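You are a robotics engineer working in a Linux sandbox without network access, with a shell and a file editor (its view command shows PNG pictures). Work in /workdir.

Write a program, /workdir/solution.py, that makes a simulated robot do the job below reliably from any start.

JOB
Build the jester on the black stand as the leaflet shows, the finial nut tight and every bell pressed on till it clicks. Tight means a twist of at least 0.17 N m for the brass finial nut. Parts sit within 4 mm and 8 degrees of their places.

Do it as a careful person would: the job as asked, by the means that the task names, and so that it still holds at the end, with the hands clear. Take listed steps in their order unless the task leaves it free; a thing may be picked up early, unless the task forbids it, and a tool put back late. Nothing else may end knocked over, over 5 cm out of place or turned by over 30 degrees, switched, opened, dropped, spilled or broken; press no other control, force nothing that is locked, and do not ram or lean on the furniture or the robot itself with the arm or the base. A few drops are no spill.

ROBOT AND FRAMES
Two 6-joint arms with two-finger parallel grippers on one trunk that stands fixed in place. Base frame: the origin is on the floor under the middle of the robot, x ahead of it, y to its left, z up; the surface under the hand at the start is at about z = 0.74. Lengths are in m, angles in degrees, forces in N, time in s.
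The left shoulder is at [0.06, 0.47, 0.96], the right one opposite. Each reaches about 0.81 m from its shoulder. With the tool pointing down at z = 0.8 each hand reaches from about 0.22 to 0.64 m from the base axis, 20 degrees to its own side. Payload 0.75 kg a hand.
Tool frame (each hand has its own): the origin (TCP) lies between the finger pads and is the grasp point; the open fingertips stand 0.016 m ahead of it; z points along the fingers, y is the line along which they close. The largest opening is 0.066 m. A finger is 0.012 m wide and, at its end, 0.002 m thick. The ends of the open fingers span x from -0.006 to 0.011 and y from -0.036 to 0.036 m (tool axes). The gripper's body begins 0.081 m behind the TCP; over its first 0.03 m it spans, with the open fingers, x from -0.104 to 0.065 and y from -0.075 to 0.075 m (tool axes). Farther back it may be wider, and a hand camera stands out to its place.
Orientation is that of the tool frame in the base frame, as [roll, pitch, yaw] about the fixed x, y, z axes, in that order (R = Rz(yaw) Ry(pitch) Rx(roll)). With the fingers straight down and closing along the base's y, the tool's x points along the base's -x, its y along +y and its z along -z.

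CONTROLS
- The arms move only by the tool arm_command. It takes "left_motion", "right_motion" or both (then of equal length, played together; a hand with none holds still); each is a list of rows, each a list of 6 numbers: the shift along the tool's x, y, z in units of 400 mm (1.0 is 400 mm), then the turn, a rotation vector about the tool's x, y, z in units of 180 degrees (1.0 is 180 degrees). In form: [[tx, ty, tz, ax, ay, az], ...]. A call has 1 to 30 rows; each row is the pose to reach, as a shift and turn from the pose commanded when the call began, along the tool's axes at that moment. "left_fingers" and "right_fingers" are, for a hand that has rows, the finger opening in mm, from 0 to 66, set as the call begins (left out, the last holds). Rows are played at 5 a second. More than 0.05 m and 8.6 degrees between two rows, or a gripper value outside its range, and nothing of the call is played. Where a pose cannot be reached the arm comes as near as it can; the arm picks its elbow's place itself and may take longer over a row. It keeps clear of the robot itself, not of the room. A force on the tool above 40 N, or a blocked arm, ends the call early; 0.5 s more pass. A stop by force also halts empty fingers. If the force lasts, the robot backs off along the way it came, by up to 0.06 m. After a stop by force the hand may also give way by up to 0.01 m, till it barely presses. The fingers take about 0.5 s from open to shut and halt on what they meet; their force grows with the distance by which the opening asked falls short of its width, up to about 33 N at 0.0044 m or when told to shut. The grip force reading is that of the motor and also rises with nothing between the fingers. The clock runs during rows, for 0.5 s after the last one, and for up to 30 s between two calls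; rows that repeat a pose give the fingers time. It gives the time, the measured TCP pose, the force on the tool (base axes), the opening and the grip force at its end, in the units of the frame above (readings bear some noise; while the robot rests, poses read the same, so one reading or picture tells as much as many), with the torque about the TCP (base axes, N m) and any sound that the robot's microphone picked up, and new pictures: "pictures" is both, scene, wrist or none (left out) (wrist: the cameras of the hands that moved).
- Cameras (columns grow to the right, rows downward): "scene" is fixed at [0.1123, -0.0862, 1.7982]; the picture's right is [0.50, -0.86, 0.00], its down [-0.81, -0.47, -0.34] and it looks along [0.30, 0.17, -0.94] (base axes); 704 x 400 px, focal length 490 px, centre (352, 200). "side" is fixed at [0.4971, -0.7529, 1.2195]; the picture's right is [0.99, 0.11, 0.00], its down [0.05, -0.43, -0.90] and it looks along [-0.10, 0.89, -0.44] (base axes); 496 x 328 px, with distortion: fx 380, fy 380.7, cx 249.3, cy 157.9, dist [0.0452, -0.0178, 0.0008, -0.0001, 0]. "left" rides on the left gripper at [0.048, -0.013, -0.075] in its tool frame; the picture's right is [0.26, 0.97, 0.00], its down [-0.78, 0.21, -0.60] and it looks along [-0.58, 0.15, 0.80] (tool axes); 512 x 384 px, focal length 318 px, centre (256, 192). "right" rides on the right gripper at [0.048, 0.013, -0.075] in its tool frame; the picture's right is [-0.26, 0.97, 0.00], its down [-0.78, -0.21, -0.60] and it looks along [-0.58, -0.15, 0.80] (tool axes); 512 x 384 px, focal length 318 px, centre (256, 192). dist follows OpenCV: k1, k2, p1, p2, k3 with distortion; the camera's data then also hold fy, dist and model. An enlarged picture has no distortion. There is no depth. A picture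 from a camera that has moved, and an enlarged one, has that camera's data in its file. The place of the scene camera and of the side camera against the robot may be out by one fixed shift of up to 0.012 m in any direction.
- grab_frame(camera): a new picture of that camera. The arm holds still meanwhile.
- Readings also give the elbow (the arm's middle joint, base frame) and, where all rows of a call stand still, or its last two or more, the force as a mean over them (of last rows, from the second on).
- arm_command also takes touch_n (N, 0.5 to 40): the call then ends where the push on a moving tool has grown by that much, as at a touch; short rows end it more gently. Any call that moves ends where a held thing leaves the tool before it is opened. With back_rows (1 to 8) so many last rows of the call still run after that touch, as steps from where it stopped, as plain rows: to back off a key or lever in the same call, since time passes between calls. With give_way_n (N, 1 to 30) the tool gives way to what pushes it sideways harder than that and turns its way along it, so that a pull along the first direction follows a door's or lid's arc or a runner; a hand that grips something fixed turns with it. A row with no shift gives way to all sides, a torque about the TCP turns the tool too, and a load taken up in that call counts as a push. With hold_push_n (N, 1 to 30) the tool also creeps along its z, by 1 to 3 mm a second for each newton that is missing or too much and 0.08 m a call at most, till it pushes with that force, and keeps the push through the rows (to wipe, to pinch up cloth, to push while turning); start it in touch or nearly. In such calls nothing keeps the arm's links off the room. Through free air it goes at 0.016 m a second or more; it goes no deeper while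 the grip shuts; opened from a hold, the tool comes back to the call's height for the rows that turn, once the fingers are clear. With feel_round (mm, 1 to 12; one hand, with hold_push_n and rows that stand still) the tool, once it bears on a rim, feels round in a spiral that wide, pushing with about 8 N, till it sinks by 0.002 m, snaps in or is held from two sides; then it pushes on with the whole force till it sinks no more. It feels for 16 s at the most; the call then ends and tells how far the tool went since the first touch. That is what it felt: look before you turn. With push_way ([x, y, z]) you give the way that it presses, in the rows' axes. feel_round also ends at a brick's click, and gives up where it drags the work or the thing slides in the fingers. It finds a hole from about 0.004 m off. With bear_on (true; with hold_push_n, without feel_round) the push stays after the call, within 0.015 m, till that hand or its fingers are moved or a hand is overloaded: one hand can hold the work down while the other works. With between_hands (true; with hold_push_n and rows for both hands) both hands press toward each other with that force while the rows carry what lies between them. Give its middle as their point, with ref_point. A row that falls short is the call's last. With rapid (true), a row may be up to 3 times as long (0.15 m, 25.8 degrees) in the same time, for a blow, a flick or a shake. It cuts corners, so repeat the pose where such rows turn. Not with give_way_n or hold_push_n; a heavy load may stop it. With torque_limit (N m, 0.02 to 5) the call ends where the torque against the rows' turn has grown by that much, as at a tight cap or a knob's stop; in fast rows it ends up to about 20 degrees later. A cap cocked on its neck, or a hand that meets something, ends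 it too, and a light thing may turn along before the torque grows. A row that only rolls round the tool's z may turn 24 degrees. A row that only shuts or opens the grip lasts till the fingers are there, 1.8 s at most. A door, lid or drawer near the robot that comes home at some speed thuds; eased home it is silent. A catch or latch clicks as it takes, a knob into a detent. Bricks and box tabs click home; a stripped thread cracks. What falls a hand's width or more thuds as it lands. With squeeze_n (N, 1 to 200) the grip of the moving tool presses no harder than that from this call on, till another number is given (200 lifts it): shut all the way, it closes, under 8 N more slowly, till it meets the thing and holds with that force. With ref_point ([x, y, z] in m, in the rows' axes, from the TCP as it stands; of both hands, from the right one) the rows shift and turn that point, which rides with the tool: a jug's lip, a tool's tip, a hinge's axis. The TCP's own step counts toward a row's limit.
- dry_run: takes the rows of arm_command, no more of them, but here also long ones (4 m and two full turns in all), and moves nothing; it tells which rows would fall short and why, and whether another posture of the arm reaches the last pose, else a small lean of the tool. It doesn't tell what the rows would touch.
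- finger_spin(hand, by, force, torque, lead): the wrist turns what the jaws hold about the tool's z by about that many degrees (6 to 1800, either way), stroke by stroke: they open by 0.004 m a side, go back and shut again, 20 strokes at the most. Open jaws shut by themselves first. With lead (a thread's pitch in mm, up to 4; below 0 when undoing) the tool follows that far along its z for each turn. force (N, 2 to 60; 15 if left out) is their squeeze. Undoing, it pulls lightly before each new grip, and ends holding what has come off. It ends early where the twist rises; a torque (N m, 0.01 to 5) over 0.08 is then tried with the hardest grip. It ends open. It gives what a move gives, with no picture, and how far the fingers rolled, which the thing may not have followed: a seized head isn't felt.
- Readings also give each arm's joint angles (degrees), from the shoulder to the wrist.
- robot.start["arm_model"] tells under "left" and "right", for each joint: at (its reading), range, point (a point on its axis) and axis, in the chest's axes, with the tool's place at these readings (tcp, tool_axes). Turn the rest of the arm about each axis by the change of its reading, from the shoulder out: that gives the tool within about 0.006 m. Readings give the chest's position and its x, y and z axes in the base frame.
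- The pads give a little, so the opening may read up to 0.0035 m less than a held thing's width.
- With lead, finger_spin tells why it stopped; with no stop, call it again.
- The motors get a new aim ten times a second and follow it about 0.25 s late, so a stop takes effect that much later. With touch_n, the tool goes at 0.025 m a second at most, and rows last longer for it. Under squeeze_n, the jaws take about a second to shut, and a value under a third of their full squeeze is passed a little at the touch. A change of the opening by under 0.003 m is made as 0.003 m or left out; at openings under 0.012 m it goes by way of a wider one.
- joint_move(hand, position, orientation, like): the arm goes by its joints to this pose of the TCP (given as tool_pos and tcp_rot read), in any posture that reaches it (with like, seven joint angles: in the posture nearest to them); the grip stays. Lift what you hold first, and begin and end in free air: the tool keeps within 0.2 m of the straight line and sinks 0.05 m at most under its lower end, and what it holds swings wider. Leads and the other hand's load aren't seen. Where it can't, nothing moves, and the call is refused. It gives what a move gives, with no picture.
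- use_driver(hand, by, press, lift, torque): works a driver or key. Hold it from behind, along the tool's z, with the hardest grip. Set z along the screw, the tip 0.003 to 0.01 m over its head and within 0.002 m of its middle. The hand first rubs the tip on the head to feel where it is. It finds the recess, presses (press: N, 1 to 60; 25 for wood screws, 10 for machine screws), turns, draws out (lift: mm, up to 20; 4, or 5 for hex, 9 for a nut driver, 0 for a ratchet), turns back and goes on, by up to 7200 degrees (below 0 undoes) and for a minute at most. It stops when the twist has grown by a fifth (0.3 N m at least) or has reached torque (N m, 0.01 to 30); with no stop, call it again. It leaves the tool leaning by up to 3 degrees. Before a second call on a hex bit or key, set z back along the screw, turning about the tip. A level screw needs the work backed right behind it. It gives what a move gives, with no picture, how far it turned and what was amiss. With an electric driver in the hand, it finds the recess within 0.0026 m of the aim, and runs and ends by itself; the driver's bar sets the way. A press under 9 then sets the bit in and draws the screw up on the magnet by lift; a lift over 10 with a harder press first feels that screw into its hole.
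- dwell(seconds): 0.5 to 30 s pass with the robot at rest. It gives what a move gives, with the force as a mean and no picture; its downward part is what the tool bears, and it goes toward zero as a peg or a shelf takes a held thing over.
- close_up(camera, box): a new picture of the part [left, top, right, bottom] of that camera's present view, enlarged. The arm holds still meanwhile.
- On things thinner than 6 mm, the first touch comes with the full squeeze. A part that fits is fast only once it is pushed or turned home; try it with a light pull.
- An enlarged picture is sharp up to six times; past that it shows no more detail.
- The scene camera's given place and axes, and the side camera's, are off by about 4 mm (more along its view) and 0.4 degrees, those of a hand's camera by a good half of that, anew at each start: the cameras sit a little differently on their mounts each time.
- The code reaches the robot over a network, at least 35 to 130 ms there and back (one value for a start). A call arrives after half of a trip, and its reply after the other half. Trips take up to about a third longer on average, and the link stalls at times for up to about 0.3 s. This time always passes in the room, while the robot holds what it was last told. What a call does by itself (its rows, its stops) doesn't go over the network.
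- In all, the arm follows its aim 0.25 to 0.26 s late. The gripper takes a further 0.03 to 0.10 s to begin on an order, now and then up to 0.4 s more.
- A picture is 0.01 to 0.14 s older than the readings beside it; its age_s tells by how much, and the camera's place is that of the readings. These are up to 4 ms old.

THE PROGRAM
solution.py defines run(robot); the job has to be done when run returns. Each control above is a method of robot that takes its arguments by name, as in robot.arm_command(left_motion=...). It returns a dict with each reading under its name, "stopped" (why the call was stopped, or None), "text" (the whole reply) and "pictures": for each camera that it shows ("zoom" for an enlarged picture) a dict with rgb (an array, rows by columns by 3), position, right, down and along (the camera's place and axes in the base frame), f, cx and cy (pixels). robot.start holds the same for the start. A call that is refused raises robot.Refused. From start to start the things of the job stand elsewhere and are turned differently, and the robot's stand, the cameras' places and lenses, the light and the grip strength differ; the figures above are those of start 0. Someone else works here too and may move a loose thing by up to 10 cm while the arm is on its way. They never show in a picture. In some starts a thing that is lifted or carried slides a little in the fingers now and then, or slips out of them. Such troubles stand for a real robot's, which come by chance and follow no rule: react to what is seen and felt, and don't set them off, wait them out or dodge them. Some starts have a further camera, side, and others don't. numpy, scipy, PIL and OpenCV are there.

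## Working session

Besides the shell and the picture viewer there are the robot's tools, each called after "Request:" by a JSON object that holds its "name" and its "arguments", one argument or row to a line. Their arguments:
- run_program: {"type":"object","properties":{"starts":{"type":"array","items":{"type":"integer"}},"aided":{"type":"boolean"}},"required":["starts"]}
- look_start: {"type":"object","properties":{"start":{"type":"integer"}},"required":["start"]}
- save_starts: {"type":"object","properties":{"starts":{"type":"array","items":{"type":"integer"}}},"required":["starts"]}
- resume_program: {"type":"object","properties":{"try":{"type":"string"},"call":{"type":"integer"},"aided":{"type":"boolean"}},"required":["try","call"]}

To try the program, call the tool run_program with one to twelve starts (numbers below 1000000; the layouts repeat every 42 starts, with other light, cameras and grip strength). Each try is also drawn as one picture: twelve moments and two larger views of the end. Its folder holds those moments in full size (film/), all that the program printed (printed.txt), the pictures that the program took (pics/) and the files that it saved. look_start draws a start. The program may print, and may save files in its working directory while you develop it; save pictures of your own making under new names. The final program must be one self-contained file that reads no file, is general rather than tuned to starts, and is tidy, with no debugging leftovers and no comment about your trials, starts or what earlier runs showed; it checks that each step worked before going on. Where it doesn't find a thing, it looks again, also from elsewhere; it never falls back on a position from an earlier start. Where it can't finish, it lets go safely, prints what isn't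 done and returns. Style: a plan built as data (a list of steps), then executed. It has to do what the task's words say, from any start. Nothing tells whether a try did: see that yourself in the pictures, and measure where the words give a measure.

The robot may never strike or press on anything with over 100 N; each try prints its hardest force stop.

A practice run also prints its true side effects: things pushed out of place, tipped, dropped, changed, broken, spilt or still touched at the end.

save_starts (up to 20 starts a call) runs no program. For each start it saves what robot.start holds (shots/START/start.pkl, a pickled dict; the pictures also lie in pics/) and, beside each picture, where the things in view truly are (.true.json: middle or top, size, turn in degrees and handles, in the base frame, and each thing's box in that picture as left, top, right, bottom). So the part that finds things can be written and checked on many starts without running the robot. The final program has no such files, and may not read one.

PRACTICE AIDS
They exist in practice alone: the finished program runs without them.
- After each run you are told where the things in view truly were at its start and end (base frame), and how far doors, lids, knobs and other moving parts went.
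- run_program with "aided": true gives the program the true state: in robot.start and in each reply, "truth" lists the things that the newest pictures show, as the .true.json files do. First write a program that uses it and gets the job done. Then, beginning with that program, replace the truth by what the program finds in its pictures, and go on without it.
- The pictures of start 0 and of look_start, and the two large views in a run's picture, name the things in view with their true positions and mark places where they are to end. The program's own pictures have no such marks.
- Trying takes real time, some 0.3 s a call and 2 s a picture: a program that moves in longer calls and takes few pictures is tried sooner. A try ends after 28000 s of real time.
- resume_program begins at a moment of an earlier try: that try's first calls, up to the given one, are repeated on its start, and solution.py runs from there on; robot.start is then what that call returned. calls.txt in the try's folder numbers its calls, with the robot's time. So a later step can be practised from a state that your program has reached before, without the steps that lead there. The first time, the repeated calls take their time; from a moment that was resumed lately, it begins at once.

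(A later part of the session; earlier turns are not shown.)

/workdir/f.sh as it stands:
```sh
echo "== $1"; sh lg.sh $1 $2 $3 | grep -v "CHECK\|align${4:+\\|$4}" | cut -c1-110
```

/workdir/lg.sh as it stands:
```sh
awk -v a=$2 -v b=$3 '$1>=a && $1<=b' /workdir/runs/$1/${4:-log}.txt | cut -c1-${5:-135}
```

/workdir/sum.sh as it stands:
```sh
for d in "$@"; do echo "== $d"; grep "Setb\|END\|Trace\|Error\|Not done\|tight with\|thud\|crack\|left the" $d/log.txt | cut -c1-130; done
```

Request:
{"name": "run_program", "arguments": {
  "starts": [43,44,17,2,50,52,45,46,47,49,53,54],
  "aided": true
}}

```text
start 43: the program ran to its end; ended at 3423 s after 1796 calls; force stops 0; side effects: none; picture: runs/039_start43/film.png
truly, at the start (base frame, m): black jester stand middle [0.499, -0.028, 0.827], turned -167.0 degrees; purple ruff middle [0.548, 0.216, 0.757], turned 84.0 degrees; yellow frill middle [0.437, 0.401, 0.754], turned 81.0 degrees; masked jester head middle [0.323, 0.238, 0.777], turned 26.0 degrees; harlequin crown middle [0.38, 0.125, 0.76], turned -70.0 degrees; red horn middle [0.502, -0.1, 0.766], turned 149.0 degrees; green horn middle [0.631, -0.18, 0.761], turned 168.0 degrees; red horn middle [0.632, -0.136, 0.754], turned 102.0 degrees; green horn middle [0.663, -0.386, 0.747], turned 32.0 degrees; brass finial nut middle [0.312, 0.16, 0.762], turned -29.0 degrees; silver bell middle [0.335, 0.025, 0.76], turned 13.0 degrees; gold bell middle [0.399, -0.138, 0.759], turned -133.0 degrees; silver bell middle [0.326, -0.335, 0.76], turned -171.0 degrees; gold bell middle [0.321, -0.226, 0.759], turned 180.0 degrees; silver bell middle [0.446, -0.235, 0.76], turned -3.0 degrees; gold bell middle [0.468, -0.435, 0.748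], turned -83.0 degrees
truly, at the end (base frame, m): black jester stand middle [0.493, -0.037, 0.827], turned -171.0 degrees; purple ruff middle [0.493, -0.037, 0.795], turned 9.0 degrees; yellow frill middle [0.493, -0.037, 0.809], turned -80.0 degrees; masked jester head middle [0.493, -0.037, 0.844], turned -82.0 degrees; harlequin crown middle [0.493, -0.037, 0.883], turned -79.0 degrees; red horn middle [0.485, 0.003, 0.917], turned 101.0 degrees; green horn middle [0.452, -0.045, 0.917], turned -169.0 degrees; red horn middle [0.5, -0.077, 0.917], turned -79.0 degrees; green horn middle [0.533, -0.03, 0.917], turned 11.0 degrees; brass finial nut middle [0.493, -0.037, 0.907], turned -66.0 degrees; silver bell middle [0.459, -0.083, 0.802], turned -4.0 degrees; gold bell middle [0.43, -0.049, 0.963], turned -122.0 degrees; silver bell middle [0.527, 0.009, 0.802], turned -140.0 degrees; gold bell middle [0.555, -0.026, 0.963], turned -95.0 degrees; silver bell middle [0.539, -0.071, 0.802], turned 70.0 degrees; gold bell middle [0.481, 0.025, 0.963], turned 1.0 degrees

start 44: the program ran to its end; ended at 2865 s after 1437 calls; force stops 0; side effects: none; picture: runs/039_start44/film.png
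truly, at the start (base frame, m): black jester stand middle [0.52, 0.08, 0.827], turned -45.0 degrees; purple ruff middle [0.555, 0.302, 0.757], turned 171.0 degrees; yellow frill middle [0.484, 0.481, 0.755], turned -55.0 degrees; masked jester head middle [0.422, 0.353, 0.777], turned -178.0 degrees; harlequin crown middle [0.431, 0.215, 0.76], turned -70.0 degrees; red horn middle [0.669, -0.055, 0.754], turned 141.0 degrees; green horn middle [0.694, -0.179, 0.751], turned 82.0 degrees; red horn middle [0.66, -0.105, 0.756], turned 42.0 degrees; green horn middle [0.565, -0.415, 0.747], turned -121.0 degrees; brass finial nut middle [0.337, 0.491, 0.757], turned 28.0 degrees; silver bell middle [0.361, 0.051, 0.76], turned 48.0 degrees; gold bell middle [0.462, -0.298, 0.759], turned 2.0 degrees; silver bell middle [0.405, -0.1, 0.76], turned 52.0 degrees; gold bell middle [0.405, -0.282, 0.759], turned 112.0 degrees; silver bell middle [0.47, -0.054, 0.76], turned 141.0 degrees; gold bell middle [0.365, -0.254, 0.759], turned -80.0 degrees
truly, at the end (base frame, m): black jester stand middle [0.491, 0.078, 0.827], turned -133.0 degrees; purple ruff middle [0.491, 0.078, 0.795], turned 136.0 degrees; yellow frill middle [0.491, 0.078, 0.809], turned 136.0 degrees; masked jester head middle [0.491, 0.078, 0.844], turned 135.0 degrees; harlequin crown middle [0.491, 0.078, 0.883], turned -135.0 degrees; red horn middle [0.69, -0.063, 0.751], turned -166.0 degrees; green horn middle [0.694, -0.179, 0.751], turned 83.0 degrees; red horn middle [0.684, -0.105, 0.747], turned 36.0 degrees; green horn middle [0.565, -0.415, 0.747], turned -121.0 degrees; brass finial nut middle [0.491, 0.078, 0.907], turned 21.0 degrees; silver bell middle [0.492, 0.021, 0.802],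 turned 6.0 degrees; gold bell middle [0.462, -0.298, 0.759], turned 2.0 degrees; silver bell middle [0.434, 0.077, 0.802], turned -100.0 degrees; gold bell middle [0.404, -0.281, 0.759], turned 112.0 degrees; silver bell middle [0.489, 0.135, 0.802], turned 90.0 degrees; gold bell middle [0.365, -0.254, 0.759], turned -80.0 degrees

start 17: the program ran to its end; ended at 3477 s after 1778 calls; force stops 0; side effects: none; picture: runs/039_start17/film.png
truly, at the start (base frame, m): black jester stand middle [0.513, 0.042, 0.827], turned -45.0 degrees; purple ruff middle [0.559, 0.257, 0.757], turned -45.0 degrees; yellow frill middle [0.481, 0.376, 0.755], turned -80.0 degrees; masked jester head middle [0.357, 0.269, 0.777], turned -57.0 degrees; harlequin crown middle [0.373, 0.385, 0.76], turned -150.0 degrees; red horn middle [0.59, -0.083, 0.756], turned -133.0 degrees; green horn middle [0.562, -0.382, 0.748], turned -161.0 degrees; red horn middle [0.666, -0.234, 0.753], turned 138.0 degrees; green horn middle [0.619, -0.273, 0.771], turned -167.0 degrees; brass finial nut middle [0.439, 0.274, 0.762], turned -155.0 degrees; silver bell middle [0.347, -0.063, 0.76], turned 145.0 degrees; gold bell middle [0.341, -0.01, 0.759], turned 65.0 degrees; silver bell middle [0.479, -0.418, 0.749], turned 16.0 degrees; gold bell middle [0.414, -0.095, 0.759], turned -49.0 degrees; silver bell middle [0.429, -0.236, 0.76], turned -94.0 degrees; gold bell middle [0.368, -0.124, 0.759], turned -65.0 degrees
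truly, at the end (base frame, m): black jester stand middle [0.511, 0.041, 0.827], turned -47.0 degrees; purple ruff middle [0.511, 0.041, 0.795], turned -136.0 degrees; yellow frill middle [0.511, 0.041, 0.809], turned -44.0 degrees; masked jester head middle [0.511, 0.041, 0.844], turned -136.0 degrees; harlequin crown middle [0.511, 0.041, 0.883], turned -47.0 degrees; red horn middle [0.59, -0.083, 0.756], turned -133.0 degrees; green horn middle [0.562, -0.382, 0.748], turned -161.0 degrees; red horn middle [0.666, -0.234, 0.753], turned 138.0 degrees; green horn middle [0.619, -0.273, 0.771], turned -167.0 degrees; brass finial nut middle [0.374, 0.401, 0.76], turned 83.0 degrees; silver bell middle [0.454, 0.042, 0.802], turned 147.0 degrees; gold bell middle [0.341, -0.01, 0.759], turned 65.0 degrees; silver bell middle [0.568, 0.04, 0.802], turned 44.0 degrees; gold bell middle [0.414, -0.095, 0.759], turned -49.0 degrees; silver bell middle [0.51, -0.016, 0.802], turned -15.0 degrees; gold bell middle [0.368, -0.124, 0.759], turned -65.0 degrees

start 2: the program ran to its end; ended at 2848 s after 1509 calls; force stops 0; side effects: none; picture: runs/039_start2/film.png
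truly, at the start (base frame, m): black jester stand middle [0.52, 0.079, 0.827], turned -45.0 degrees; purple ruff middle [0.555, 0.302, 0.757], turned 171.0 degrees; yellow frill middle [0.484, 0.481, 0.755], turned -55.0 degrees; masked jester head middle [0.422, 0.353, 0.777], turned -178.0 degrees; harlequin crown middle [0.431, 0.215, 0.76], turned -70.0 degrees; red horn middle [0.668, -0.056, 0.754], turned 141.0 degrees; green horn middle [0.694, -0.179, 0.751], turned 82.0 degrees; red horn middle [0.66, -0.105, 0.756], turned 42.0 degrees; green horn middle [0.565, -0.415, 0.747], turned -121.0 degrees; brass finial nut middle [0.337, 0.491, 0.757], turned 28.0 degrees; silver bell middle [0.361, 0.051, 0.76], turned 48.0 degrees; gold bell middle [0.462, -0.298, 0.759], turned 2.0 degrees; silver bell middle [0.405, -0.1, 0.76], turned 52.0 degrees; gold bell middle [0.404, -0.282, 0.759], turned 112.0 degrees; silver bell middle [0.47, -0.054, 0.76], turned 141.0 degrees; gold bell middle [0.365, -0.254, 0.759], turned -80.0 degrees
truly, at the end (base frame, m): black jester stand middle [0.512, 0.079, 0.827], turned -50.0 degrees; purple ruff middle [0.513, 0.079, 0.795], turned -140.0 degrees; yellow frill middle [0.512, 0.079, 0.809], turned -140.0 degrees; masked jester head middle [0.512, 0.079, 0.844], turned -143.0 degrees; harlequin crown middle [0.512, 0.079, 0.883], turned -52.0 degrees; red horn middle [0.68, -0.062, 0.747], turned 163.0 degrees; green horn middle [0.693, -0.18, 0.751], turned 86.0 degrees; red horn middle [0.678, -0.106, 0.748], turned 38.0 degrees; green horn middle [0.538, 0.047, 0.917], turned -52.0 degrees; brass finial nut middle [0.512, 0.079, 0.907], turned 172.0 degrees; silver bell middle [0.508, 0.023, 0.802], turned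 55.0 degrees; gold bell middle [0.462, -0.298, 0.759], turned 2.0 degrees; silver bell middle [0.569, 0.074, 0.802], turned 38.0 degrees; gold bell middle [0.404, -0.282, 0.759], turned 112.0 degrees; silver bell middle [0.517, 0.136, 0.802], turned 120.0 degrees; gold bell middle [0.364, -0.254, 0.759], turned -80.0 degrees

start 50: the program ran to its end; ended at 3240 s after 1724 calls; force stops 0; side effects: none; picture: runs/039_start50/film.png
truly, at the start (base frame, m): black jester stand middle [0.458, -0.025, 0.827], turned -71.0 degrees; purple ruff middle [0.58, 0.301, 0.757], turned 91.0 degrees; yellow frill middle [0.441, 0.396, 0.755], turned -170.0 degrees; masked jester head middle [0.339, 0.278, 0.777], turned 136.0 degrees; harlequin crown middle [0.38, 0.151, 0.76], turned -73.0 degrees; red horn middle [0.574, -0.15, 0.756], turned 166.0 degrees; green horn middle [0.515, -0.357, 0.771], turned 121.0 degrees; red horn middle [0.579, -0.258, 0.756], turned 171.0 degrees; green horn middle [0.61, -0.068, 0.753], turned 137.0 degrees; brass finial nut middle [0.312, 0.365, 0.762], turned -148.0 degrees; silver bell middle [0.329, 0.08, 0.76], turned -78.0 degrees; gold bell middle [0.424, -0.185, 0.759], turned -175.0 degrees; silver bell middle [0.377, -0.38, 0.76], turned 30.0 degrees; gold bell middle [0.282, -0.202, 0.759], turned -30.0 degrees; silver bell middle [0.406, -0.31, 0.76], turned 69.0 degrees; gold bell middle [0.386, -0.152, 0.759], turned 108.0 degrees
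truly, at the end (base frame, m): black jester stand middle [0.459, -0.029, 0.827], turned -72.0 degrees; purple ruff middle [0.459, -0.029, 0.795], turned 107.0 degrees; yellow frill middle [0.459, -0.029, 0.809], turned -163.0 degrees; masked jester head middle [0.459, -0.029, 0.844], turned -164.0 degrees; harlequin crown middle [0.459, -0.029, 0.883], turned 16.0 degrees; red horn middle [0.419, -0.04, 0.917], turned -165.0 degrees; green horn middle [0.448, 0.01, 0.917], turned 106.0 degrees; red horn middle [0.498, -0.018, 0.917], turned 16.0 degrees; green horn middle [0.47, -0.069, 0.917], turned -74.0 degrees; brass finial nut middle [0.459, -0.029, 0.907], turned -105.0 degrees; silver bell middle [0.433, -0.08, 0.802], turned -87.0 degrees; gold bell middle [0.397, -0.046, 0.963], turned -147.0 degrees; silver bell middle [0.485, 0.021, 0.802], turned -86.0 degrees; gold bell middle [0.442, 0.032, 0.963], turned 4.0 degrees; silver bell middle [0.509, -0.056, 0.802], turned 43.0 degrees; gold bell middle [0.476, -0.09, 0.963], turned 104.0 degrees

start 52: the program ran to its end; ended at 3175 s after 1664 calls; force stops 0; side effects: none; picture: runs/039_start52/film.png
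truly, at the start (base frame, m): black jester stand middle [0.417, 0.116, 0.827], turned -86.0 degrees; purple ruff middle [0.578, 0.433, 0.757], turned 95.0 degrees; yellow frill middle [0.441, 0.466, 0.755], turned -81.0 degrees; masked jester head middle [0.32, 0.403, 0.777], turned 89.0 degrees; harlequin crown middle [0.439, 0.345, 0.76], turned -174.0 degrees; red horn middle [0.563, 0.008, 0.756], turned -156.0 degrees; green horn middle [0.637, -0.154, 0.748], turned 64.0 degrees; red horn middle [0.599, -0.111, 0.756], turned -22.0 degrees; green horn middle [0.573, -0.302, 0.748], turned 28.0 degrees; brass finial nut middle [0.32, 0.302, 0.762], turned 81.0 degrees; silver bell middle [0.298, 0.079, 0.76], turned 163.0 degrees; gold bell middle [0.35, -0.008, 0.759], turned 24.0 degrees; silver bell middle [0.32, -0.081, 0.76], turned 90.0 degrees; gold bell middle [0.298, -0.26, 0.759], turned -147.0 degrees; silver bell middle [0.421, -0.084, 0.76], turned -14.0 degrees; gold bell middle [0.31, -0.201, 0.759], turned 56.0 degrees
truly, at the end (base frame, m): black jester stand middle [0.412, 0.118, 0.827], turned -90.0 degrees; purple ruff middle [0.412, 0.117, 0.795], turned 90.0 degrees; yellow frill middle [0.412, 0.117, 0.809], turned 179.0 degrees; masked jester head middle [0.412, 0.118, 0.844], turned -1.0 degrees; harlequin crown middle [0.412, 0.118, 0.883], turned 178.0 degrees; red horn middle [0.371, 0.118, 0.917], turned 178.0 degrees; green horn middle [0.413, 0.159, 0.916], turned 88.0 degrees; red horn middle [0.453, 0.116, 0.916], turned -2.0 degrees; green horn middle [0.411, 0.077, 0.916], turned -92.0 degrees; brass finial nut middle [0.412, 0.118, 0.907], turned 54.0 degrees; silver bell middle [0.452, 0.077, 0.802], turned -136.0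 degrees; gold bell middle [0.348, 0.118, 0.963], turned 26.0 degrees; silver bell middle [0.372, 0.158, 0.802], turned 79.0 degrees; gold bell middle [0.475, 0.116, 0.963], turned -124.0 degrees; silver bell middle [0.453, 0.158, 0.802], turned -46.0 degrees; gold bell middle [0.41, 0.054, 0.963], turned -33.0 degrees

start 45: the program ran to its end; ended at 4032 s after 2224 calls; force stops 0; side effects: none; picture: runs/039_start45/film.png
truly, at the start (base frame, m): black jester stand middle [0.419, 0.081, 0.827], turned -22.0 degrees; purple ruff middle [0.537, 0.295, 0.757], turned -126.0 degrees; yellow frill middle [0.35, 0.488, 0.755], turned -148.0 degrees; masked jester head middle [0.328, 0.31, 0.777], turned -19.0 degrees; harlequin crown middle [0.322, 0.225, 0.76], turned 176.0 degrees; red horn middle [0.513, -0.301, 0.752], turned -119.0 degrees; green horn middle [0.59, -0.295, 0.752], turned -52.0 degrees; red horn middle [0.586, -0.026, 0.756], turned -145.0 degrees; green horn middle [0.589, -0.097, 0.756], turned 23.0 degrees; brass finial nut middle [0.426, 0.295, 0.762], turned 96.0 degrees; silver bell middle [0.378, -0.035, 0.76], turned -79.0 degrees; gold bell middle [0.438, -0.259, 0.759], turned 37.0 degrees; silver bell middle [0.424, -0.034, 0.76], turned -8.0 degrees; gold bell middle [0.34, -0.336, 0.748], turned 0.0 degrees; silver bell middle [0.324, -0.088, 0.76], turned 106.0 degrees; gold bell middle [0.297, 0.039, 0.759], turned -172.0 degrees
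truly, at the end (base frame, m): black jester stand middle [0.415, 0.089, 0.827], turned -25.0 degrees; purple ruff middle [0.415, 0.088, 0.795], turned -115.0 degrees; yellow frill middle [0.415, 0.089, 0.809], turned -115.0 degrees; masked jester head middle [0.415, 0.089, 0.844], turned -25.0 degrees; harlequin crown middle [0.415, 0.089, 0.883], turned 155.0 degrees; red horn middle [0.453, 0.072, 0.917], turned -25.0 degrees; green horn middle [0.399, 0.052, 0.917], turned -115.0 degrees; red horn middle [0.378, 0.106, 0.917], turned 155.0 degrees; green horn middle [0.433, 0.126, 0.917], turned 65.0 degrees; brass finial nut middle [0.415, 0.089, 0.907], turned 50.0 degrees; silver bell middle [0.362, 0.069, 0.802], turned -68.0 degrees; gold bell middle [0.389, 0.031, 0.963], turned 112.0 degrees; silver bell middle [0.396, 0.142, 0.802], turned -6.0 degrees; gold bell middle [0.473, 0.063, 0.963], turned -83.0 degrees; silver bell middle [0.468, 0.108, 0.803], turned 92.0 degrees; gold bell middle [0.443, 0.146, 0.963], turned 168.0 degrees

start 46: the program ran to its end; ended at 3372 s after 1841 calls; force stops 0; side effects: none; picture: runs/039_start46/film.png
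truly, at the start (base frame, m): black jester stand middle [0.41, -0.09, 0.827], turned 170.0 degrees; purple ruff middle [0.562, 0.233, 0.757], turned -180.0 degrees; yellow frill middle [0.427, 0.271, 0.755], turned -80.0 degrees; masked jester head middle [0.32, 0.192, 0.777], turned 75.0 degrees; harlequin crown middle [0.336, 0.073, 0.76], turned -150.0 degrees; red horn middle [0.585, -0.313, 0.756], turned 154.0 degrees; green horn middle [0.522, -0.343, 0.796], turned 0.0 degrees; red horn middle [0.568, -0.037, 0.756], turned 143.0 degrees; green horn middle [0.58, -0.364, 0.756], turned -12.0 degrees; brass finial nut middle [0.481, 0.127, 0.762], turned -133.0 degrees; silver bell middle [0.324, -0.458, 0.76], turned -81.0 degrees; gold bell middle [0.438, -0.458, 0.759], turned -74.0 degrees; silver bell middle [0.422, -0.286, 0.76], turned -145.0 degrees; gold bell middle [0.283, -0.26, 0.759], turned 27.0 degrees; silver bell middle [0.299, -0.117, 0.76], turned -126.0 degrees; gold bell middle [0.356, -0.345, 0.759], turned -6.0 degrees
truly, at the end (base frame, m): black jester stand middle [0.4, -0.091, 0.827], turned 164.0 degrees; purple ruff middle [0.4, -0.09, 0.795], turned 164.0 degrees; yellow frill middle [0.4, -0.09, 0.809], turned -17.0 degrees; masked jester head middle [0.4, -0.09, 0.844], turned -108.0 degrees; harlequin crown middle [0.4, -0.091, 0.883], turned 162.0 degrees; red horn middle [0.412, -0.052, 0.916], turned 72.0 degrees; green horn middle [0.439, -0.103, 0.916], turned -18.0 degrees; red horn middle [0.388, -0.129, 0.917], turned -106.0 degrees; green horn middle [0.361, -0.078, 0.916], turned 162.0 degrees; brass finial nut middle [0.4, -0.091, 0.907], turned 161.0 degrees; silver bell middle [0.372, -0.041, 0.802],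 turned -104.0 degrees; gold bell middle [0.382, -0.15, 0.963], turned -29.0 degrees; silver bell middle [0.428, -0.14, 0.802], turned -107.0 degrees; gold bell middle [0.46, -0.111, 0.963], turned 31.0 degrees; silver bell middle [0.35, -0.118, 0.802], turned -158.0 degrees; gold bell middle [0.34, -0.071, 0.963], turned 14.0 degrees

start 47: the program ran to its end; ended at 1627 s after 921 calls; force stops 0; side effects: js silver0 is still touched; picture: runs/039_start47/film.png
truly, at the start (base frame, m): black jester stand middle [0.449, 0.114, 0.827], turned 138.0 degrees; purple ruff middle [0.51, 0.401, 0.757], turned -177.0 degrees; yellow frill middle [0.479, 0.547, 0.753], turned 69.0 degrees; masked jester head middle [0.342, 0.324, 0.777], turned 138.0 degrees; harlequin crown middle [0.298, 0.128, 0.76], turned 163.0 degrees; red horn middle [0.575, 0.046, 0.756], turned 64.0 degrees; green horn middle [0.646, -0.252, 0.747], turned 29.0 degrees; red horn middle [0.592, -0.106, 0.761], turned -102.0 degrees; green horn middle [0.578, -0.153, 0.756], turned -30.0 degrees; brass finial nut middle [0.292, 0.447, 0.762], turned -27.0 degrees; silver bell middle [0.394, -0.242, 0.76], turned 31.0 degrees; gold bell middle [0.291, -0.253, 0.759], turned -25.0 degrees; silver bell middle [0.359, -0.332, 0.75], turned -118.0 degrees; gold bell middle [0.489, -0.273, 0.751], turned 44.0 degrees; silver bell middle [0.349, -0.116, 0.76], turned 78.0 degrees; gold bell middle [0.302, -0.083, 0.759], turned 72.0 degrees
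truly, at the end (base frame, m): black jester stand middle [0.448, 0.116, 0.827], turned 138.0 degrees; purple ruff middle [0.448, 0.116, 0.795], turned 48.0 degrees; yellow frill middle [0.479, 0.547, 0.753], turned 69.0 degrees; masked jester head middle [0.342, 0.324, 0.777], turned 138.0 degrees; harlequin crown middle [0.297, 0.128, 0.76], turned 163.0 degrees; red horn middle [0.574, 0.046, 0.756], turned 64.0 degrees; green horn middle [0.646, -0.252, 0.747], turned 29.0 degrees; red horn middle [0.592, -0.106, 0.761], turned -102.0 degrees; green horn middle [0.578, -0.153, 0.756], turned -30.0 degrees; brass finial nut middle [0.292, 0.447, 0.762], turned -27.0 degrees; silver bell middle [0.409, -0.099, 0.955], turned 71.0 degrees; gold bell middle [0.291, -0.253, 0.759], turned -25.0 degrees; silver bell middle [0.505, 0.119, 0.802], turned 176.0 degrees; gold bell middle [0.489, -0.273, 0.75], turned 44.0 degrees; silver bell middle [0.451, 0.059, 0.802], turned 153.0 degrees; gold bell middle [0.302, -0.083, 0.759], turned 72.0 degrees

start 49: the program ran to its end; ended at 3149 s after 1716 calls; force stops 0; side effects: none; picture: runs/039_start49/film.png
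truly, at the start (base frame, m): black jester stand middle [0.456, 0.098, 0.827], turned -46.0 degrees; purple ruff middle [0.505, 0.313, 0.757], turned -46.0 degrees; yellow frill middle [0.426, 0.488, 0.755], turned -81.0 degrees; masked jester head middle [0.359, 0.325, 0.777], turned -46.0 degrees; harlequin crown middle [0.367, 0.235, 0.76], turned -71.0 degrees; red horn middle [0.522, -0.068, 0.796], turned -1.0 degrees; green horn middle [0.576, -0.039, 0.756], turned -52.0 degrees; red horn middle [0.592, 0.029, 0.753], turned 68.0 degrees; green horn middle [0.573, -0.162, 0.756], turned -48.0 degrees; brass finial nut middle [0.332, 0.491, 0.762], turned 100.0 degrees; silver bell middle [0.496, -0.357, 0.749], turned 91.0 degrees; gold bell middle [0.416, -0.217, 0.759], turned -69.0 degrees; silver bell middle [0.308, -0.072, 0.76], turned 3.0 degrees; gold bell middle [0.337, -0.023, 0.759], turned -89.0 degrees; silver bell middle [0.298, -0.153, 0.76], turned 83.0 degrees; gold bell middle [0.313, 0.063, 0.759], turned 103.0 degrees
truly, at the end (base frame, m): black jester stand middle [0.452, 0.105, 0.827], turned -50.0 degrees; purple ruff middle [0.452, 0.105, 0.795], turned -140.0 degrees; yellow frill middle [0.452, 0.105, 0.809], turned -51.0 degrees; masked jester head middle [0.452, 0.105, 0.844], turned -52.0 degrees; harlequin crown middle [0.452, 0.105, 0.883], turned -53.0 degrees; red horn middle [0.477, 0.072, 0.917], turned -53.0 degrees; green horn middle [0.42, 0.08, 0.917], turned -143.0 degrees; red horn middle [0.427, 0.137, 0.917], turned 128.0 degrees; green horn middle [0.484, 0.13, 0.917], turned 37.0 degrees; brass finial nut middle [0.452, 0.105, 0.907], turned 44.0 degrees; silver bell middle [0.457, 0.162, 0.802], turned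 -24.0 degrees; gold bell middle [0.502, 0.143, 0.963], turned -26.0 degrees; silver bell middle [0.395, 0.11, 0.802], turned 53.0 degrees; gold bell middle [0.413, 0.154, 0.963], turned -42.0 degrees; silver bell middle [0.509, 0.1, 0.802], turned 58.0 degrees; gold bell middle [0.402, 0.066, 0.963], turned 113.0 degrees

start 53: the program ran to its end; ended at 3789 s after 2118 calls; force stops 0; side effects: none; picture: runs/039_start53/film.png
truly, at the start (base frame, m): black jester stand middle [0.465, 0.087, 0.827], turned -47.0 degrees; purple ruff middle [0.529, 0.267, 0.757], turned -101.0 degrees; yellow frill middle [0.398, 0.469, 0.755], turned 9.0 degrees; masked jester head middle [0.318, 0.335, 0.777], turned 39.0 degrees; harlequin crown middle [0.379, 0.225, 0.76], turned -72.0 degrees; red horn middle [0.63, -0.098, 0.754], turned -84.0 degrees; green horn middle [0.631, -0.141, 0.748], turned 84.0 degrees; red horn middle [0.528, -0.136, 0.796], turned -2.0 degrees; green horn middle [0.605, -0.289, 0.751], turned 25.0 degrees; brass finial nut middle [0.303, 0.422, 0.762], turned 19.0 degrees; silver bell middle [0.295, 0.137, 0.76], turned 36.0 degrees; gold bell middle [0.301, -0.263, 0.759], turned 40.0 degrees; silver bell middle [0.299, -0.097, 0.76], turned 99.0 degrees; gold bell middle [0.311, -0.21, 0.759], turned -127.0 degrees; silver bell middle [0.301, -0.146, 0.76], turned -162.0 degrees; gold bell middle [0.329, -0.028, 0.759], turned 143.0 degrees
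truly, at the end (base frame, m): black jester stand middle [0.451, 0.088, 0.827], turned -56.0 degrees; purple ruff middle [0.451, 0.088, 0.795], turned -145.0 degrees; yellow frill middle [0.451, 0.088, 0.809], turned -146.0 degrees; masked jester head middle [0.451, 0.088, 0.844], turned 35.0 degrees; harlequin crown middle [0.451, 0.089, 0.883], turned -57.0 degrees; red horn middle [0.485, 0.111, 0.917], turned 33.0 degrees; green horn middle [0.429, 0.123, 0.917], turned 123.0 degrees; red horn middle [0.417, 0.066, 0.917], turned -147.0 degrees; green horn middle [0.473, 0.054, 0.917], turned -57.0 degrees; brass finial nut middle [0.451, 0.088, 0.907], turned -121.0 degrees; silver bell middle [0.441, 0.032, 0.802], turned 61.0 degrees; gold bell middle [0.486, 0.036, 0.963], turned 157.0 degrees; silver bell middle [0.395, 0.098, 0.802], turned 150.0 degrees; gold bell middle [0.504, 0.123, 0.963], turned -73.0 degrees; silver bell middle [0.461, 0.144, 0.802], turned -175.0 degrees; gold bell middle [0.417, 0.142, 0.963], turned 145.0 degrees

start 54: the program ran to its end; ended at 3570 s after 1981 calls; force stops 0; side effects: none; picture: runs/039_start54/film.png
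truly, at the start (base frame, m): black jester stand middle [0.46, 0.092, 0.827], turned -47.0 degrees; purple ruff middle [0.524, 0.279, 0.757], turned 170.0 degrees; yellow frill middle [0.433, 0.505, 0.754], turned 117.0 degrees; masked jester head middle [0.366, 0.319, 0.777], turned -47.0 degrees; harlequin crown middle [0.374, 0.229, 0.76], turned -72.0 degrees; red horn middle [0.589, -0.149, 0.756], turned 167.0 degrees; green horn middle [0.612, -0.308, 0.747], turned -39.0 degrees; red horn middle [0.583, -0.036, 0.756], turned 153.0 degrees; green horn middle [0.542, -0.266, 0.772], turned 77.0 degrees; brass finial nut middle [0.328, 0.494, 0.762], turned -170.0 degrees; silver bell middle [0.294, 0.092, 0.76], turned 38.0 degrees; gold bell middle [0.296, -0.095, 0.759], turned 168.0 degrees; silver bell middle [0.427, -0.171, 0.76], turned 62.0 degrees; gold bell middle [0.412, -0.075, 0.759], turned -89.0 degrees; silver bell middle [0.332, -0.018, 0.76], turned 56.0 degrees; gold bell middle [0.294, -0.213, 0.759], turned -47.0 degrees
truly, at the end (base frame, m): black jester stand middle [0.456, 0.095, 0.827], turned -50.0 degrees; purple ruff middle [0.456, 0.095, 0.795], turned 130.0 degrees; yellow frill middle [0.456, 0.096, 0.809], turned -51.0 degrees; masked jester head middle [0.456, 0.096, 0.844], turned -52.0 degrees; harlequin crown middle [0.456, 0.095, 0.883], turned -52.0 degrees; red horn middle [0.481, 0.063, 0.916], turned -52.0 degrees; green horn middle [0.423, 0.071, 0.916], turned -142.0 degrees; red horn middle [0.431, 0.128, 0.917], turned 128.0 degrees; green horn middle [0.488, 0.121, 0.916], turned 38.0 degrees; brass finial nut middle [0.456, 0.095, 0.907], turned 62.0 degrees; silver bell middle [0.45, 0.039, 0.802],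 turned 6.0 degrees; gold bell middle [0.405, 0.057, 0.963], turned 172.0 degrees; silver bell middle [0.461, 0.152, 0.802], turned 113.0 degrees; gold bell middle [0.417, 0.146, 0.963], turned -98.0 degrees; silver bell middle [0.399, 0.101, 0.802], turned 81.0 degrees; gold bell middle [0.494, 0.045, 0.963], turned -126.0 degrees
```

```bash
cd /workdir; sh sum.sh runs/039* | cut -c1-120; grep -H "INJ" runs/039*/log.txt | sed 's/runs.039_start//; s/.log.txt//' | cut -c1-110
```

```text
== runs/039_start17
 146 Setback: the silver bell is not where it was
 698    >> 698 stopped in row 9 (left hand): the held thing left the tool; the commanded pose is now the measured one
 698 Setback: the left arm was stopped: stopped in row 9 (left hand): the held thing left the tool; the commanded pose i
 768    >> 768 heard: thud
 781 Setback: the nut is not in its place
 793 Setback: the nut is not where it was
 969 Setback: the nut does not come to lie handily
1084 Setback: the nut does not come to lie handily
1142 Setback: the nut is not where it was
1224 Setback: the nut is not where it was
1305 Setback: the nut is not where it was
1385 Setback: the nut is not where it was
1514 Setback: no nut is in sight
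1643 Setback: no nut is in sight
1772 Setback: no nut is in sight
1778 Not done: set the nut on the thread
1778 Not done: screw the nut tight
1778 Not done: stand the horns in the crown
1778 Not done: press the gold bells on the horns
1778 END real 2566 cpu 195
== runs/039_start2
 224 Setback: the silver bell is not where it was
 341 Setback: the fingers do not get round the silver bell
 651    >> 651 stopped in row 8 (left hand): the held thing left the tool; the commanded pose is now the measured one
 651 Setback: the left arm was stopped: stopped in row 8 (left hand): the held thing left the tool; the commanded pose i
1224 The nut is tight with 0.26 N m
1365    >> 1365 stopped in row 5 (right hand): the held thing left the tool; the commanded pose is now the measured one
1365 Setback: the right arm was stopped: stopped in row 5 (right hand): the held thing left the tool; the commanded pose
1398 Setback: neither hand can get hold of the red horn
1419 Setback: neither hand can get hold of the red horn
1432 Setback: neither hand can get hold of the red horn
1444 Setback: neither hand can get hold of the red horn
1457 Setback: neither hand can get hold of the red horn
1471 Setback: neither hand can get hold of the red horn
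1484 Setback: neither hand can get hold of the red horn
1496 Setback: neither hand can get hold of the red horn
1509 Setback: neither hand can get hold of the red horn
1509 END real 2968 cpu 211
== runs/039_start43
1097 The nut is tight with 0.21 N m
1796 END real 3527 cpu 234
== runs/039_start44
 879 Setback: the fingers missed the nut
1083 Setback: the nut does not go down
1189 Setback: the nut does not go down
1257 The nut is tight with 0.33 N m
1293 Setback: the fingers missed the red horn
1317 Setback: neither hand can get hold of the red horn
1338 Setback: neither hand can get hold of the red horn
1361 Setback: the fingers missed the red horn
1376 Setback: neither hand can get hold of the red horn
1389 Setback: neither hand can get hold of the red horn
1401 Setback: neither hand can get hold of the red horn
1413 Setback: neither hand can get hold of the red horn
1425 Setback: neither hand can get hold of the red horn
1437 Setback: neither hand can get hold of the red horn
1437 END real 3152 cpu 179
== runs/039_start45
1030 The nut is tight with 0.27 N m
1767 Setback: the green horn has moved
1819 Setback: the green horn is not where it was
1842 Setback: the green horn is not where it was
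1921 Setback: the gold bell is not where it was
1969 Setback: the gold bell cannot be seated as it is held
2132 Setback: the gold bell is not where it was
2224 END real 4264 cpu 376
== runs/039_start46
1063 The nut is tight with 0.29 N m
1841 END real 3641 cpu 316
== runs/039_start47
 298 Setback: the silver bell is not made out in the fingers
 609 Setback: the silver bell cannot be seated as it is held
 656 Setback: the silver bell cannot be seated as it is held
 749 Setback: the silver bell cannot be seated as it is held
 802 Setback: the silver bell cannot be seated as it is held
 881 Setback: the silver bell cannot be seated as it is held
 886 Setback: there is no way to set the silver bell down
 891 Setback: there is no way to set the silver bell down
 896 Setback: there is no way to set the silver bell down
 901 Setback: there is no way to set the silver bell down
 906 Setback: there is no way to set the silver bell down
 911 Setback: there is no way to set the silver bell down
 916 Setback: there is no way to set the silver bell down
 921 Setback: there is no way to set the silver bell down
 921 END real 1558 cpu 162
== runs/039_start49
 927 The nut is tight with 0.26 N m
1716 END real 3276 cpu 315
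== runs/039_start50
1004 The nut is tight with 0.25 N m
1519 Setback: the gold bell is not where it was
1724 END real 3363 cpu 216
== runs/039_start52
 280 Setback: the left arm has no free way
 875 The nut is tight with 0.26 N m
1223 Setback: the fingers missed the red horn
1664 END real 3120 cpu 280
== runs/039_start53
 492 Setback: the silver bell is not made out in the fingers
 548 Setback: the fingers missed the silver bell
 762    >> 762 stopped in row 5 (left hand): the held thing left the tool; the commanded pose is now the measured one
 762 Setback: the left arm was stopped: stopped in row 5 (left hand): the held thing left the tool; the commanded pose i
1202 The nut is tight with 0.24 N m
1334 Setback: the right arm has no free way
1568 Setback: the red horn is not where it was
2118 END real 3881 cpu 364
== runs/039_start54
1018 The nut is tight with 0.27 N m
1303 Setback: the right arm does not reach there
1454 Setback: the red horn cannot be passed on as it is held
1798 Setback: the gold bell is not where it was
1981 END real 3619 cpu 314
45:  69 INJ stand ruff [-35.0 15.0 0.0] -0 error [0.9 -0.9 0.0 0.0 0.0 -15.0] cpu 2
45: 194 INJ loose bell is_fast False
45: 228 INJ stand bells [-58.4 -20.7 0.0] -15 error [-58.4 -20.7 0.0 0.0 0.0 -15.5] cpu 3
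45: 287 INJ regrip
45: 508 INJ deaf
45: 775 INJ stand nut [36.3 17.0 0.0] 55 error [36.3 17.0 0.0 -0.0 -0.0 -125.1] cpu 10
45:1236 INJ stand horn [48.6 -2.6 0.0] -17 error [48.6 -2.6 0.0 0.2 0.0 163.1] cpu 10
45:1586 INJ loose bell is_fast False
45:1631 INJ stand bellg [59.3 24.5 0.0] 44 error [59.3 24.5 0.0 -0.2 -0.0 -135.7] cpu 13
45:1685 INJ regrip
46:  69 INJ stand ruff [-35.0 15.0 0.0] -0 error [1.6 0.3 -0.0 0.0 0.0 25.0] cpu 2
46: 199 INJ loose bell is_fast False
46: 235 INJ stand bells [-58.4 -20.7 0.0] -15 error [-58.4 -20.7 0.0 0.0 0.0 -15.5] cpu 3
46: 292 INJ regrip
46: 489 INJ deaf
46: 766 INJ stand nut [36.3 17.0 0.0] 55 error [36.3 17.0 0.0 -0.0 -0.0 -125.1] cpu 9
46:1265 INJ stand horn [-48.6 9.6 0.0] 48 error [-48.6 9.6 0.0 -0.1 0.2 -132.1] cpu 11
46:1542 INJ loose bell is_fast True
46:1600 INJ stand bellg [-33.0 -10.2 0.0] 30 error [-33.0 -10.2 0.0 -0.1 0.2 -150.2] cpu 14
46:1645 INJ regrip
46:1786 INJ deaf
47:  69 INJ stand ruff [-35.0 15.0 0.0] -0 error [2.2 -1.0 0.0 0.0 0.0 55.0] cpu 1
47: 183 INJ loose bell is_fast False
47: 217 INJ stand bells [-57.5 48.9 0.0] -17 error [-0.1 -0.3 0.0 -0.0 -0.0 2.8] cpu 3
47: 464 INJ deaf
49:  69 INJ stand ruff [-35.0 15.0 0.0] -0 error [1.2 -0.2 0.0 0.0 0.0 15.0] cpu 2
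49: 185 INJ loose bell is_fast False
49: 203 INJ setback the right arm has no free way
49: 203 INJ stand bells [-58.4 -20.7 0.0] -15 error [-58.4 -20.7 0.0 0.0 0.0 -15.5] cpu 5
49: 251 INJ regrip
49: 407 INJ deaf
49: 659 INJ stand nut [24.8 -53.5 0.0] -46 error [24.8 -53.5 0.0 0.0 0.0 44.0] cpu 12
49:1165 INJ stand horn [-52.5 11.9 0.0] -64 error [-52.5 11.9 0.0 -0.0 -0.0 -63.6] cpu 12
49:1434 INJ loose bell is_fast False
49:1470 INJ stand bellg [-23.4 -45.3 0.0] -60 error [-23.4 -45.3 0.0 0.0 0.0 30.1] cpu 11
49:1550 INJ regrip
53:  69 INJ stand ruff [-35.0 15.0 0.0] -0 error [0.5 -0.1 0.0 0.0 0.0 70.0] cpu 2
53: 190 INJ loose bell is_fast False
53: 224 INJ stand bells [-57.5 48.9 0.0] -17 error [-57.5 48.9 0.0 0.0 0.0 -16.6] cpu 3
53: 274 INJ regrip
53: 444 INJ deaf
53: 922 INJ stand nut [37.3 -41.4 0.0] -33 error [37.3 -41.4 0.0 0.0 0.0 -33.3] cpu 9
53:1360 INJ stand horn [58.4 -17.0 0.0] 63 error [58.4 -17.0 0.0 -0.0 -0.0 -27.1] cpu 10
53:1829 INJ loose bell is_fast False
53:1870 INJ stand bellg [37.3 -27.9 0.0] -2 error [37.3 -27.9 0.0 0.0 0.0 87.5] cpu 12
53:1923 INJ regrip
53:2057 INJ deaf
54:  69 INJ stand ruff [-35.0 15.0 0.0] -0 error [1.7 -0.6 0.0 0.0 0.0 55.0] cpu 2
54: 192 INJ loose bell is_fast False
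54: 225 INJ stand bells [-57.5 48.9 0.0] -17 error [-0.3 0.1 0.0 0.0 0.0 5.7] cpu 3
54: 281 INJ regrip
54: 489 INJ deaf
54: 758 INJ stand nut [-32.4 4.0 0.0] -57 error [-32.4 4.0 0.0 -0.0 -0.0 -146.8] cpu 11
54:1250 INJ stand horn [29.4 -18.2 0.0] -32 error [29.4 -18.2 0.0 -0.0 -0.0 58.4] cpu 11
54:1598 INJ loose bell is_fast False
54:1642 INJ stand bellg [-30.3 1.9 0.0] 38 error [-30.3 1.9 0.0 0.0 0.0 -142.2] cpu 11
54:1735 INJ regrip
54:1870 INJ deaf
```

```bash
cd /workdir && grep -h -B4 "INJ stand" runs/039_start{45,46,53}/log.txt | grep "find_stand \|INJ" | cut -c1-90 | sed 's/error.*//'; sh f.sh 039_start46 1520 1585 'sight_host\|follow_host\|inspect'
```

```text
  69    find_stand stand 0.45 [-2.2 0.1 0.0 0.0 0.0 0.0] #3
  69    find_stand stand 0.45 [0.1 -0.1 0.0 0.0 0.0 0.0] #4
  69 INJ stand ruff [-35.0 15.0 0.0] -0 
 228    find_stand ruff 0.14 [-0.9 -0.2 0.0 0.0 0.0 6.5] #38
 228    find_stand ruff 0.16 [-0.4 -0.1 0.0 0.0 -0.0 1.0] #39
 228 INJ stand bells [-58.4 -20.7 0.0] -15 
 767    find_stand ruff 0.12 [0.1 4.9 0.0 -0.0 -0.0 0.1] #185
 767    find_stand ruff 0.12 [0.0 0.0 0.0 0.0 -0.0 -0.0] #186
 775 INJ stand nut [36.3 17.0 0.0] 55 
1228    find_stand ruff 0.07 [0.0 2.1 0.0 0.0 0.0 -5.1] #263
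1228    find_stand ruff 0.07 [-0.1 -0.1 0.0 0.0 -0.0 -0.2] #264
1236 INJ stand horn [48.6 -2.6 0.0] -17 
1622    find_stand ruff 0.14 [-0.8 -1.3 0.0 -0.0 -0.0 -2.2] #333
1622    find_stand ruff 0.14 [0.0 0.0 0.0 0.0 -0.0 0.1] #334
1631 INJ stand bellg [59.3 24.5 0.0] 44 
  69    find_stand stand 0.47 [0.6 -0.7 0.0 0.0 0.0 0.0] #3
  69    find_stand stand 0.47 [0.0 -0.0 0.0 0.0 0.0 -0.0] #4
  69 INJ stand ruff [-35.0 15.0 0.0] -0 
 235    find_stand ruff 0.17 [-0.9 -2.8 0.0 0.0 -0.0 0.8] #38
 235    find_stand ruff 0.16 [-0.0 -0.0 0.0 -0.0 0.0 -0.0] #39
 235 INJ stand bells [-58.4 -20.7 0.0] -15 
 757    find_stand ruff 0.08 [0.2 2.9 0.0 -0.0 -0.0 0.3] #178
 757    find_stand ruff 0.08 [-0.0 0.1 0.0 0.0 0.0 0.1] #179
 766 INJ stand nut [36.3 17.0 0.0] 55 
1256    find_stand ruff 0.07 [-1.7 -3.2 0.0 -0.0 0.0 -2.1] #267
1256    find_stand ruff 0.07 [0.0 0.1 0.0 -0.0 -0.0 0.2] #268
1265 INJ stand horn [-48.6 9.6 0.0] 48 
1591    find_stand ruff 0.08 [0.6 -2.6 0.0 0.0 0.0 1.0] #336
1591    find_stand ruff 0.07 [0.0 0.1 0.0 -0.0 0.0 0.2] #337
1600 INJ stand bellg [-33.0 -10.2 0.0] 30 
  69    find_stand stand 0.47 [-0.5 0.9 0.0 0.0 0.0 -0.0] #3
  69    find_stand stand 0.47 [-0.0 0.0 0.0 0.0 0.0 -0.0] #4
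  69 INJ stand ruff [-35.0 15.0 0.0] -0 
 224    find_stand ruff 0.17 [-2.7 -3.1 0.0 -0.0 -0.0 -1.2] #38
 224    find_stand ruff 0.17 [-0.0 -0.0 0.0 0.0 0.0 0.0] #39
 224 INJ stand bells [-57.5 48.9 0.0] -17 
 912    find_stand ruff 0.04 [-1.6 1.4 0.0 0.0 -0.0 -3.6] #210
 912    find_stand ruff 0.04 [0.3 -0.4 0.0 -0.0 -0.0 0.3] #211
 922 INJ stand nut [37.3 -41.4 0.0] -33 
1350    find_stand ruff 0.09 [-5.3 2.2 0.0 0.0 -0.0 0.2] #282
1350    find_stand ruff 0.07 [-0.7 -3.3 0.0 0.0 -0.0 0.9] #283
1360 INJ stand horn [58.4 -17.0 0.0] 63 
1861    find_stand ruff 0.05 [-1.0 3.1 0.0 -0.0 0.0 -1.6] #373
1861    find_stand ruff 0.05 [0.1 0.2 0.0 -0.0 -0.0 -0.0] #374
1870 INJ stand bellg [37.3 -27.9 0.0] -2 
== 039_start46
1525    grip1 0.53 [0.1 -0.0 -0.1 0.2 -0.1 0.1] w 15.5 #310
1530    grip2 0.51 [0.1 0.1 -0.3 -0.2 -1.0 0.1] w 15.5 #311
1530    take_bearings red horn 0.54 [1.1 0.6 -0.2 0.0 0.0 0.8] #312
1530    take_bearings red horn 0.57 [1.2 0.2 0.0 -0.3 0.4 1.5] #313
1530    bearings [-0.9 0.2 16.9] slip 1 vantages 1
1536    sink [0.6 -0.4 8.1] -> [-0.3 0.1 0.8] True F [10.2 12.5 4.1] lean 12
1536   is_fast
1538    grip1 0.53 [0.1 -0.0 0.1 0.5 1.9 0.3] w 15.5 #314
1540    grip2 0.48 [0.0 -0.0 -0.0 0.5 0.1 -0.3] w 15.5 #315
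1540    take_bearings red horn 0.65 [-0.2 -0.8 0.4 0.0 0.0 0.4] #316
1540    take_bearings red horn 0.69 [0.1 -0.5 0.4 0.3 -0.4 0.3] #317
1540    bearings [-0.5 -1.0 1.6] slip 1 vantages 1
1542     press 7 [0.0 -1.0 0.3] F [8.4 10.9 6.0]
1542 INJ loose bell is_fast True
1546    grip1 0.50 [-0.2 0.0 0.2 -0.7 -0.9 0.3] w 15.5 #318
1548    grip2 0.48 [0.1 0.1 -0.3 -0.2 -1.0 0.1] w 15.5 #319
1548    take_bearings red horn 0.55 [0.3 -0.4 -0.0 0.0 -0.0 0.3] #320
1548    take_bearings red horn 0.56 [0.3 -0.5 0.0 -0.0 0.3 0.7] #321
1548    bearings [1.1 -3.2 10.2] slip 1 vantages 1
1554    sink [-1.0 -1.4 9.8] -> [-0.8 -0.8 2.4] True F [5.5 7.9 1.9] lean 12
1555    grip1 0.50 [0.1 -0.0 0.1 0.2 1.4 0.1] w 15.5 #322
1557    grip2 0.46 [0.1 -0.1 -0.0 0.7 0.4 -0.3] w 15.5 #323
1557    take_bearings red horn 0.65 [-0.5 -0.1 0.5 0.0 0.0 0.4] #324
1557    take_bearings red horn 0.69 [-0.4 0.0 0.5 0.4 0.5 1.2] #325
1557    bearings [0.1 -0.7 1.9] slip 1 vantages 1
1558     push [-0.8 -2.9 -7.0] [-1.9 -2.5 -0.5] F [9.7 13.0 7.6]
1559     push [-0.0 -0.1 -10.0] [-1.1 2.0 -1.2] F [8.9 11.3 9.7]
1560    grip1 0.48 [-0.1 0.0 -0.0 -0.4 -1.0 0.2] w 15.5 #326
1561     push [-1.2 -4.1 -13.0] [-1.2 -3.5 1.7] F [-3.4 -2.2 4.0]
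1562    grip1 0.49 [-0.1 0.0 -0.1 0.1 -1.3 0.1] w 15.5 #327
1563     push [0.0 0.0 -16.0] [-0.4 3.7 -2.4] F [7.8 11.7 13.8]
1564    grip1 0.49 [-0.0 0.0 -0.1 0.2 -1.4 0.2] w 15.5 #328
1565     push [-1.6 -5.7 -19.0] [-2.1 -4.6 2.2] F [-2.6 0.3 10.6]
1566    grip1 0.51 [-0.5 -0.1 0.1 0.3 -4.1 0.8] w 15.2 #329
1567     push [4.0 0.0 -17.0] [1.2 2.0 -1.6] F [-3.8 -3.7 5.3]
1568    grip1 0.50 [0.0 0.0 -0.1 -0.4 1.2 0.6] w 15.2 #330
1570    grip1 0.52 [-0.0 0.0 -0.1 0.1 -0.2 0.1] w 15.2 #331
1572    grip2 0.51 [-0.0 0.1 -0.2 -0.1 -0.8 -0.0] w 15.2 #332
1572    take_bearings red horn 0.58 [-0.4 1.1 -0.0 0.0 -0.0 0.4] #333
1572    take_bearings red horn 0.62 [0.1 -0.2 -0.3 -1.1 -0.3 0.9] #334
1572    bearings [-0.3 -0.5 -0.1] slip 7 vantages 1
1573     push [-0.8 -2.9 -7.0] [-0.1 -0.2 -0.5] F [6.5 10.5 15.5]
1574     push [-1.1 -4.1 -10.0] [-0.4 -0.1 -0.0] F [4.1 9.4 16.9]
1575    grip1 0.52 [0.0 -0.1 0.2 0.2 0.5 0.0] w 15.2 #335
1576    >> 1576 heard: snap
1576     push [-1.4 -5.4 -13.0] [-1.0 -1.1 -0.5] F [0.5 4.7 17.9]
1580   find_stand
```

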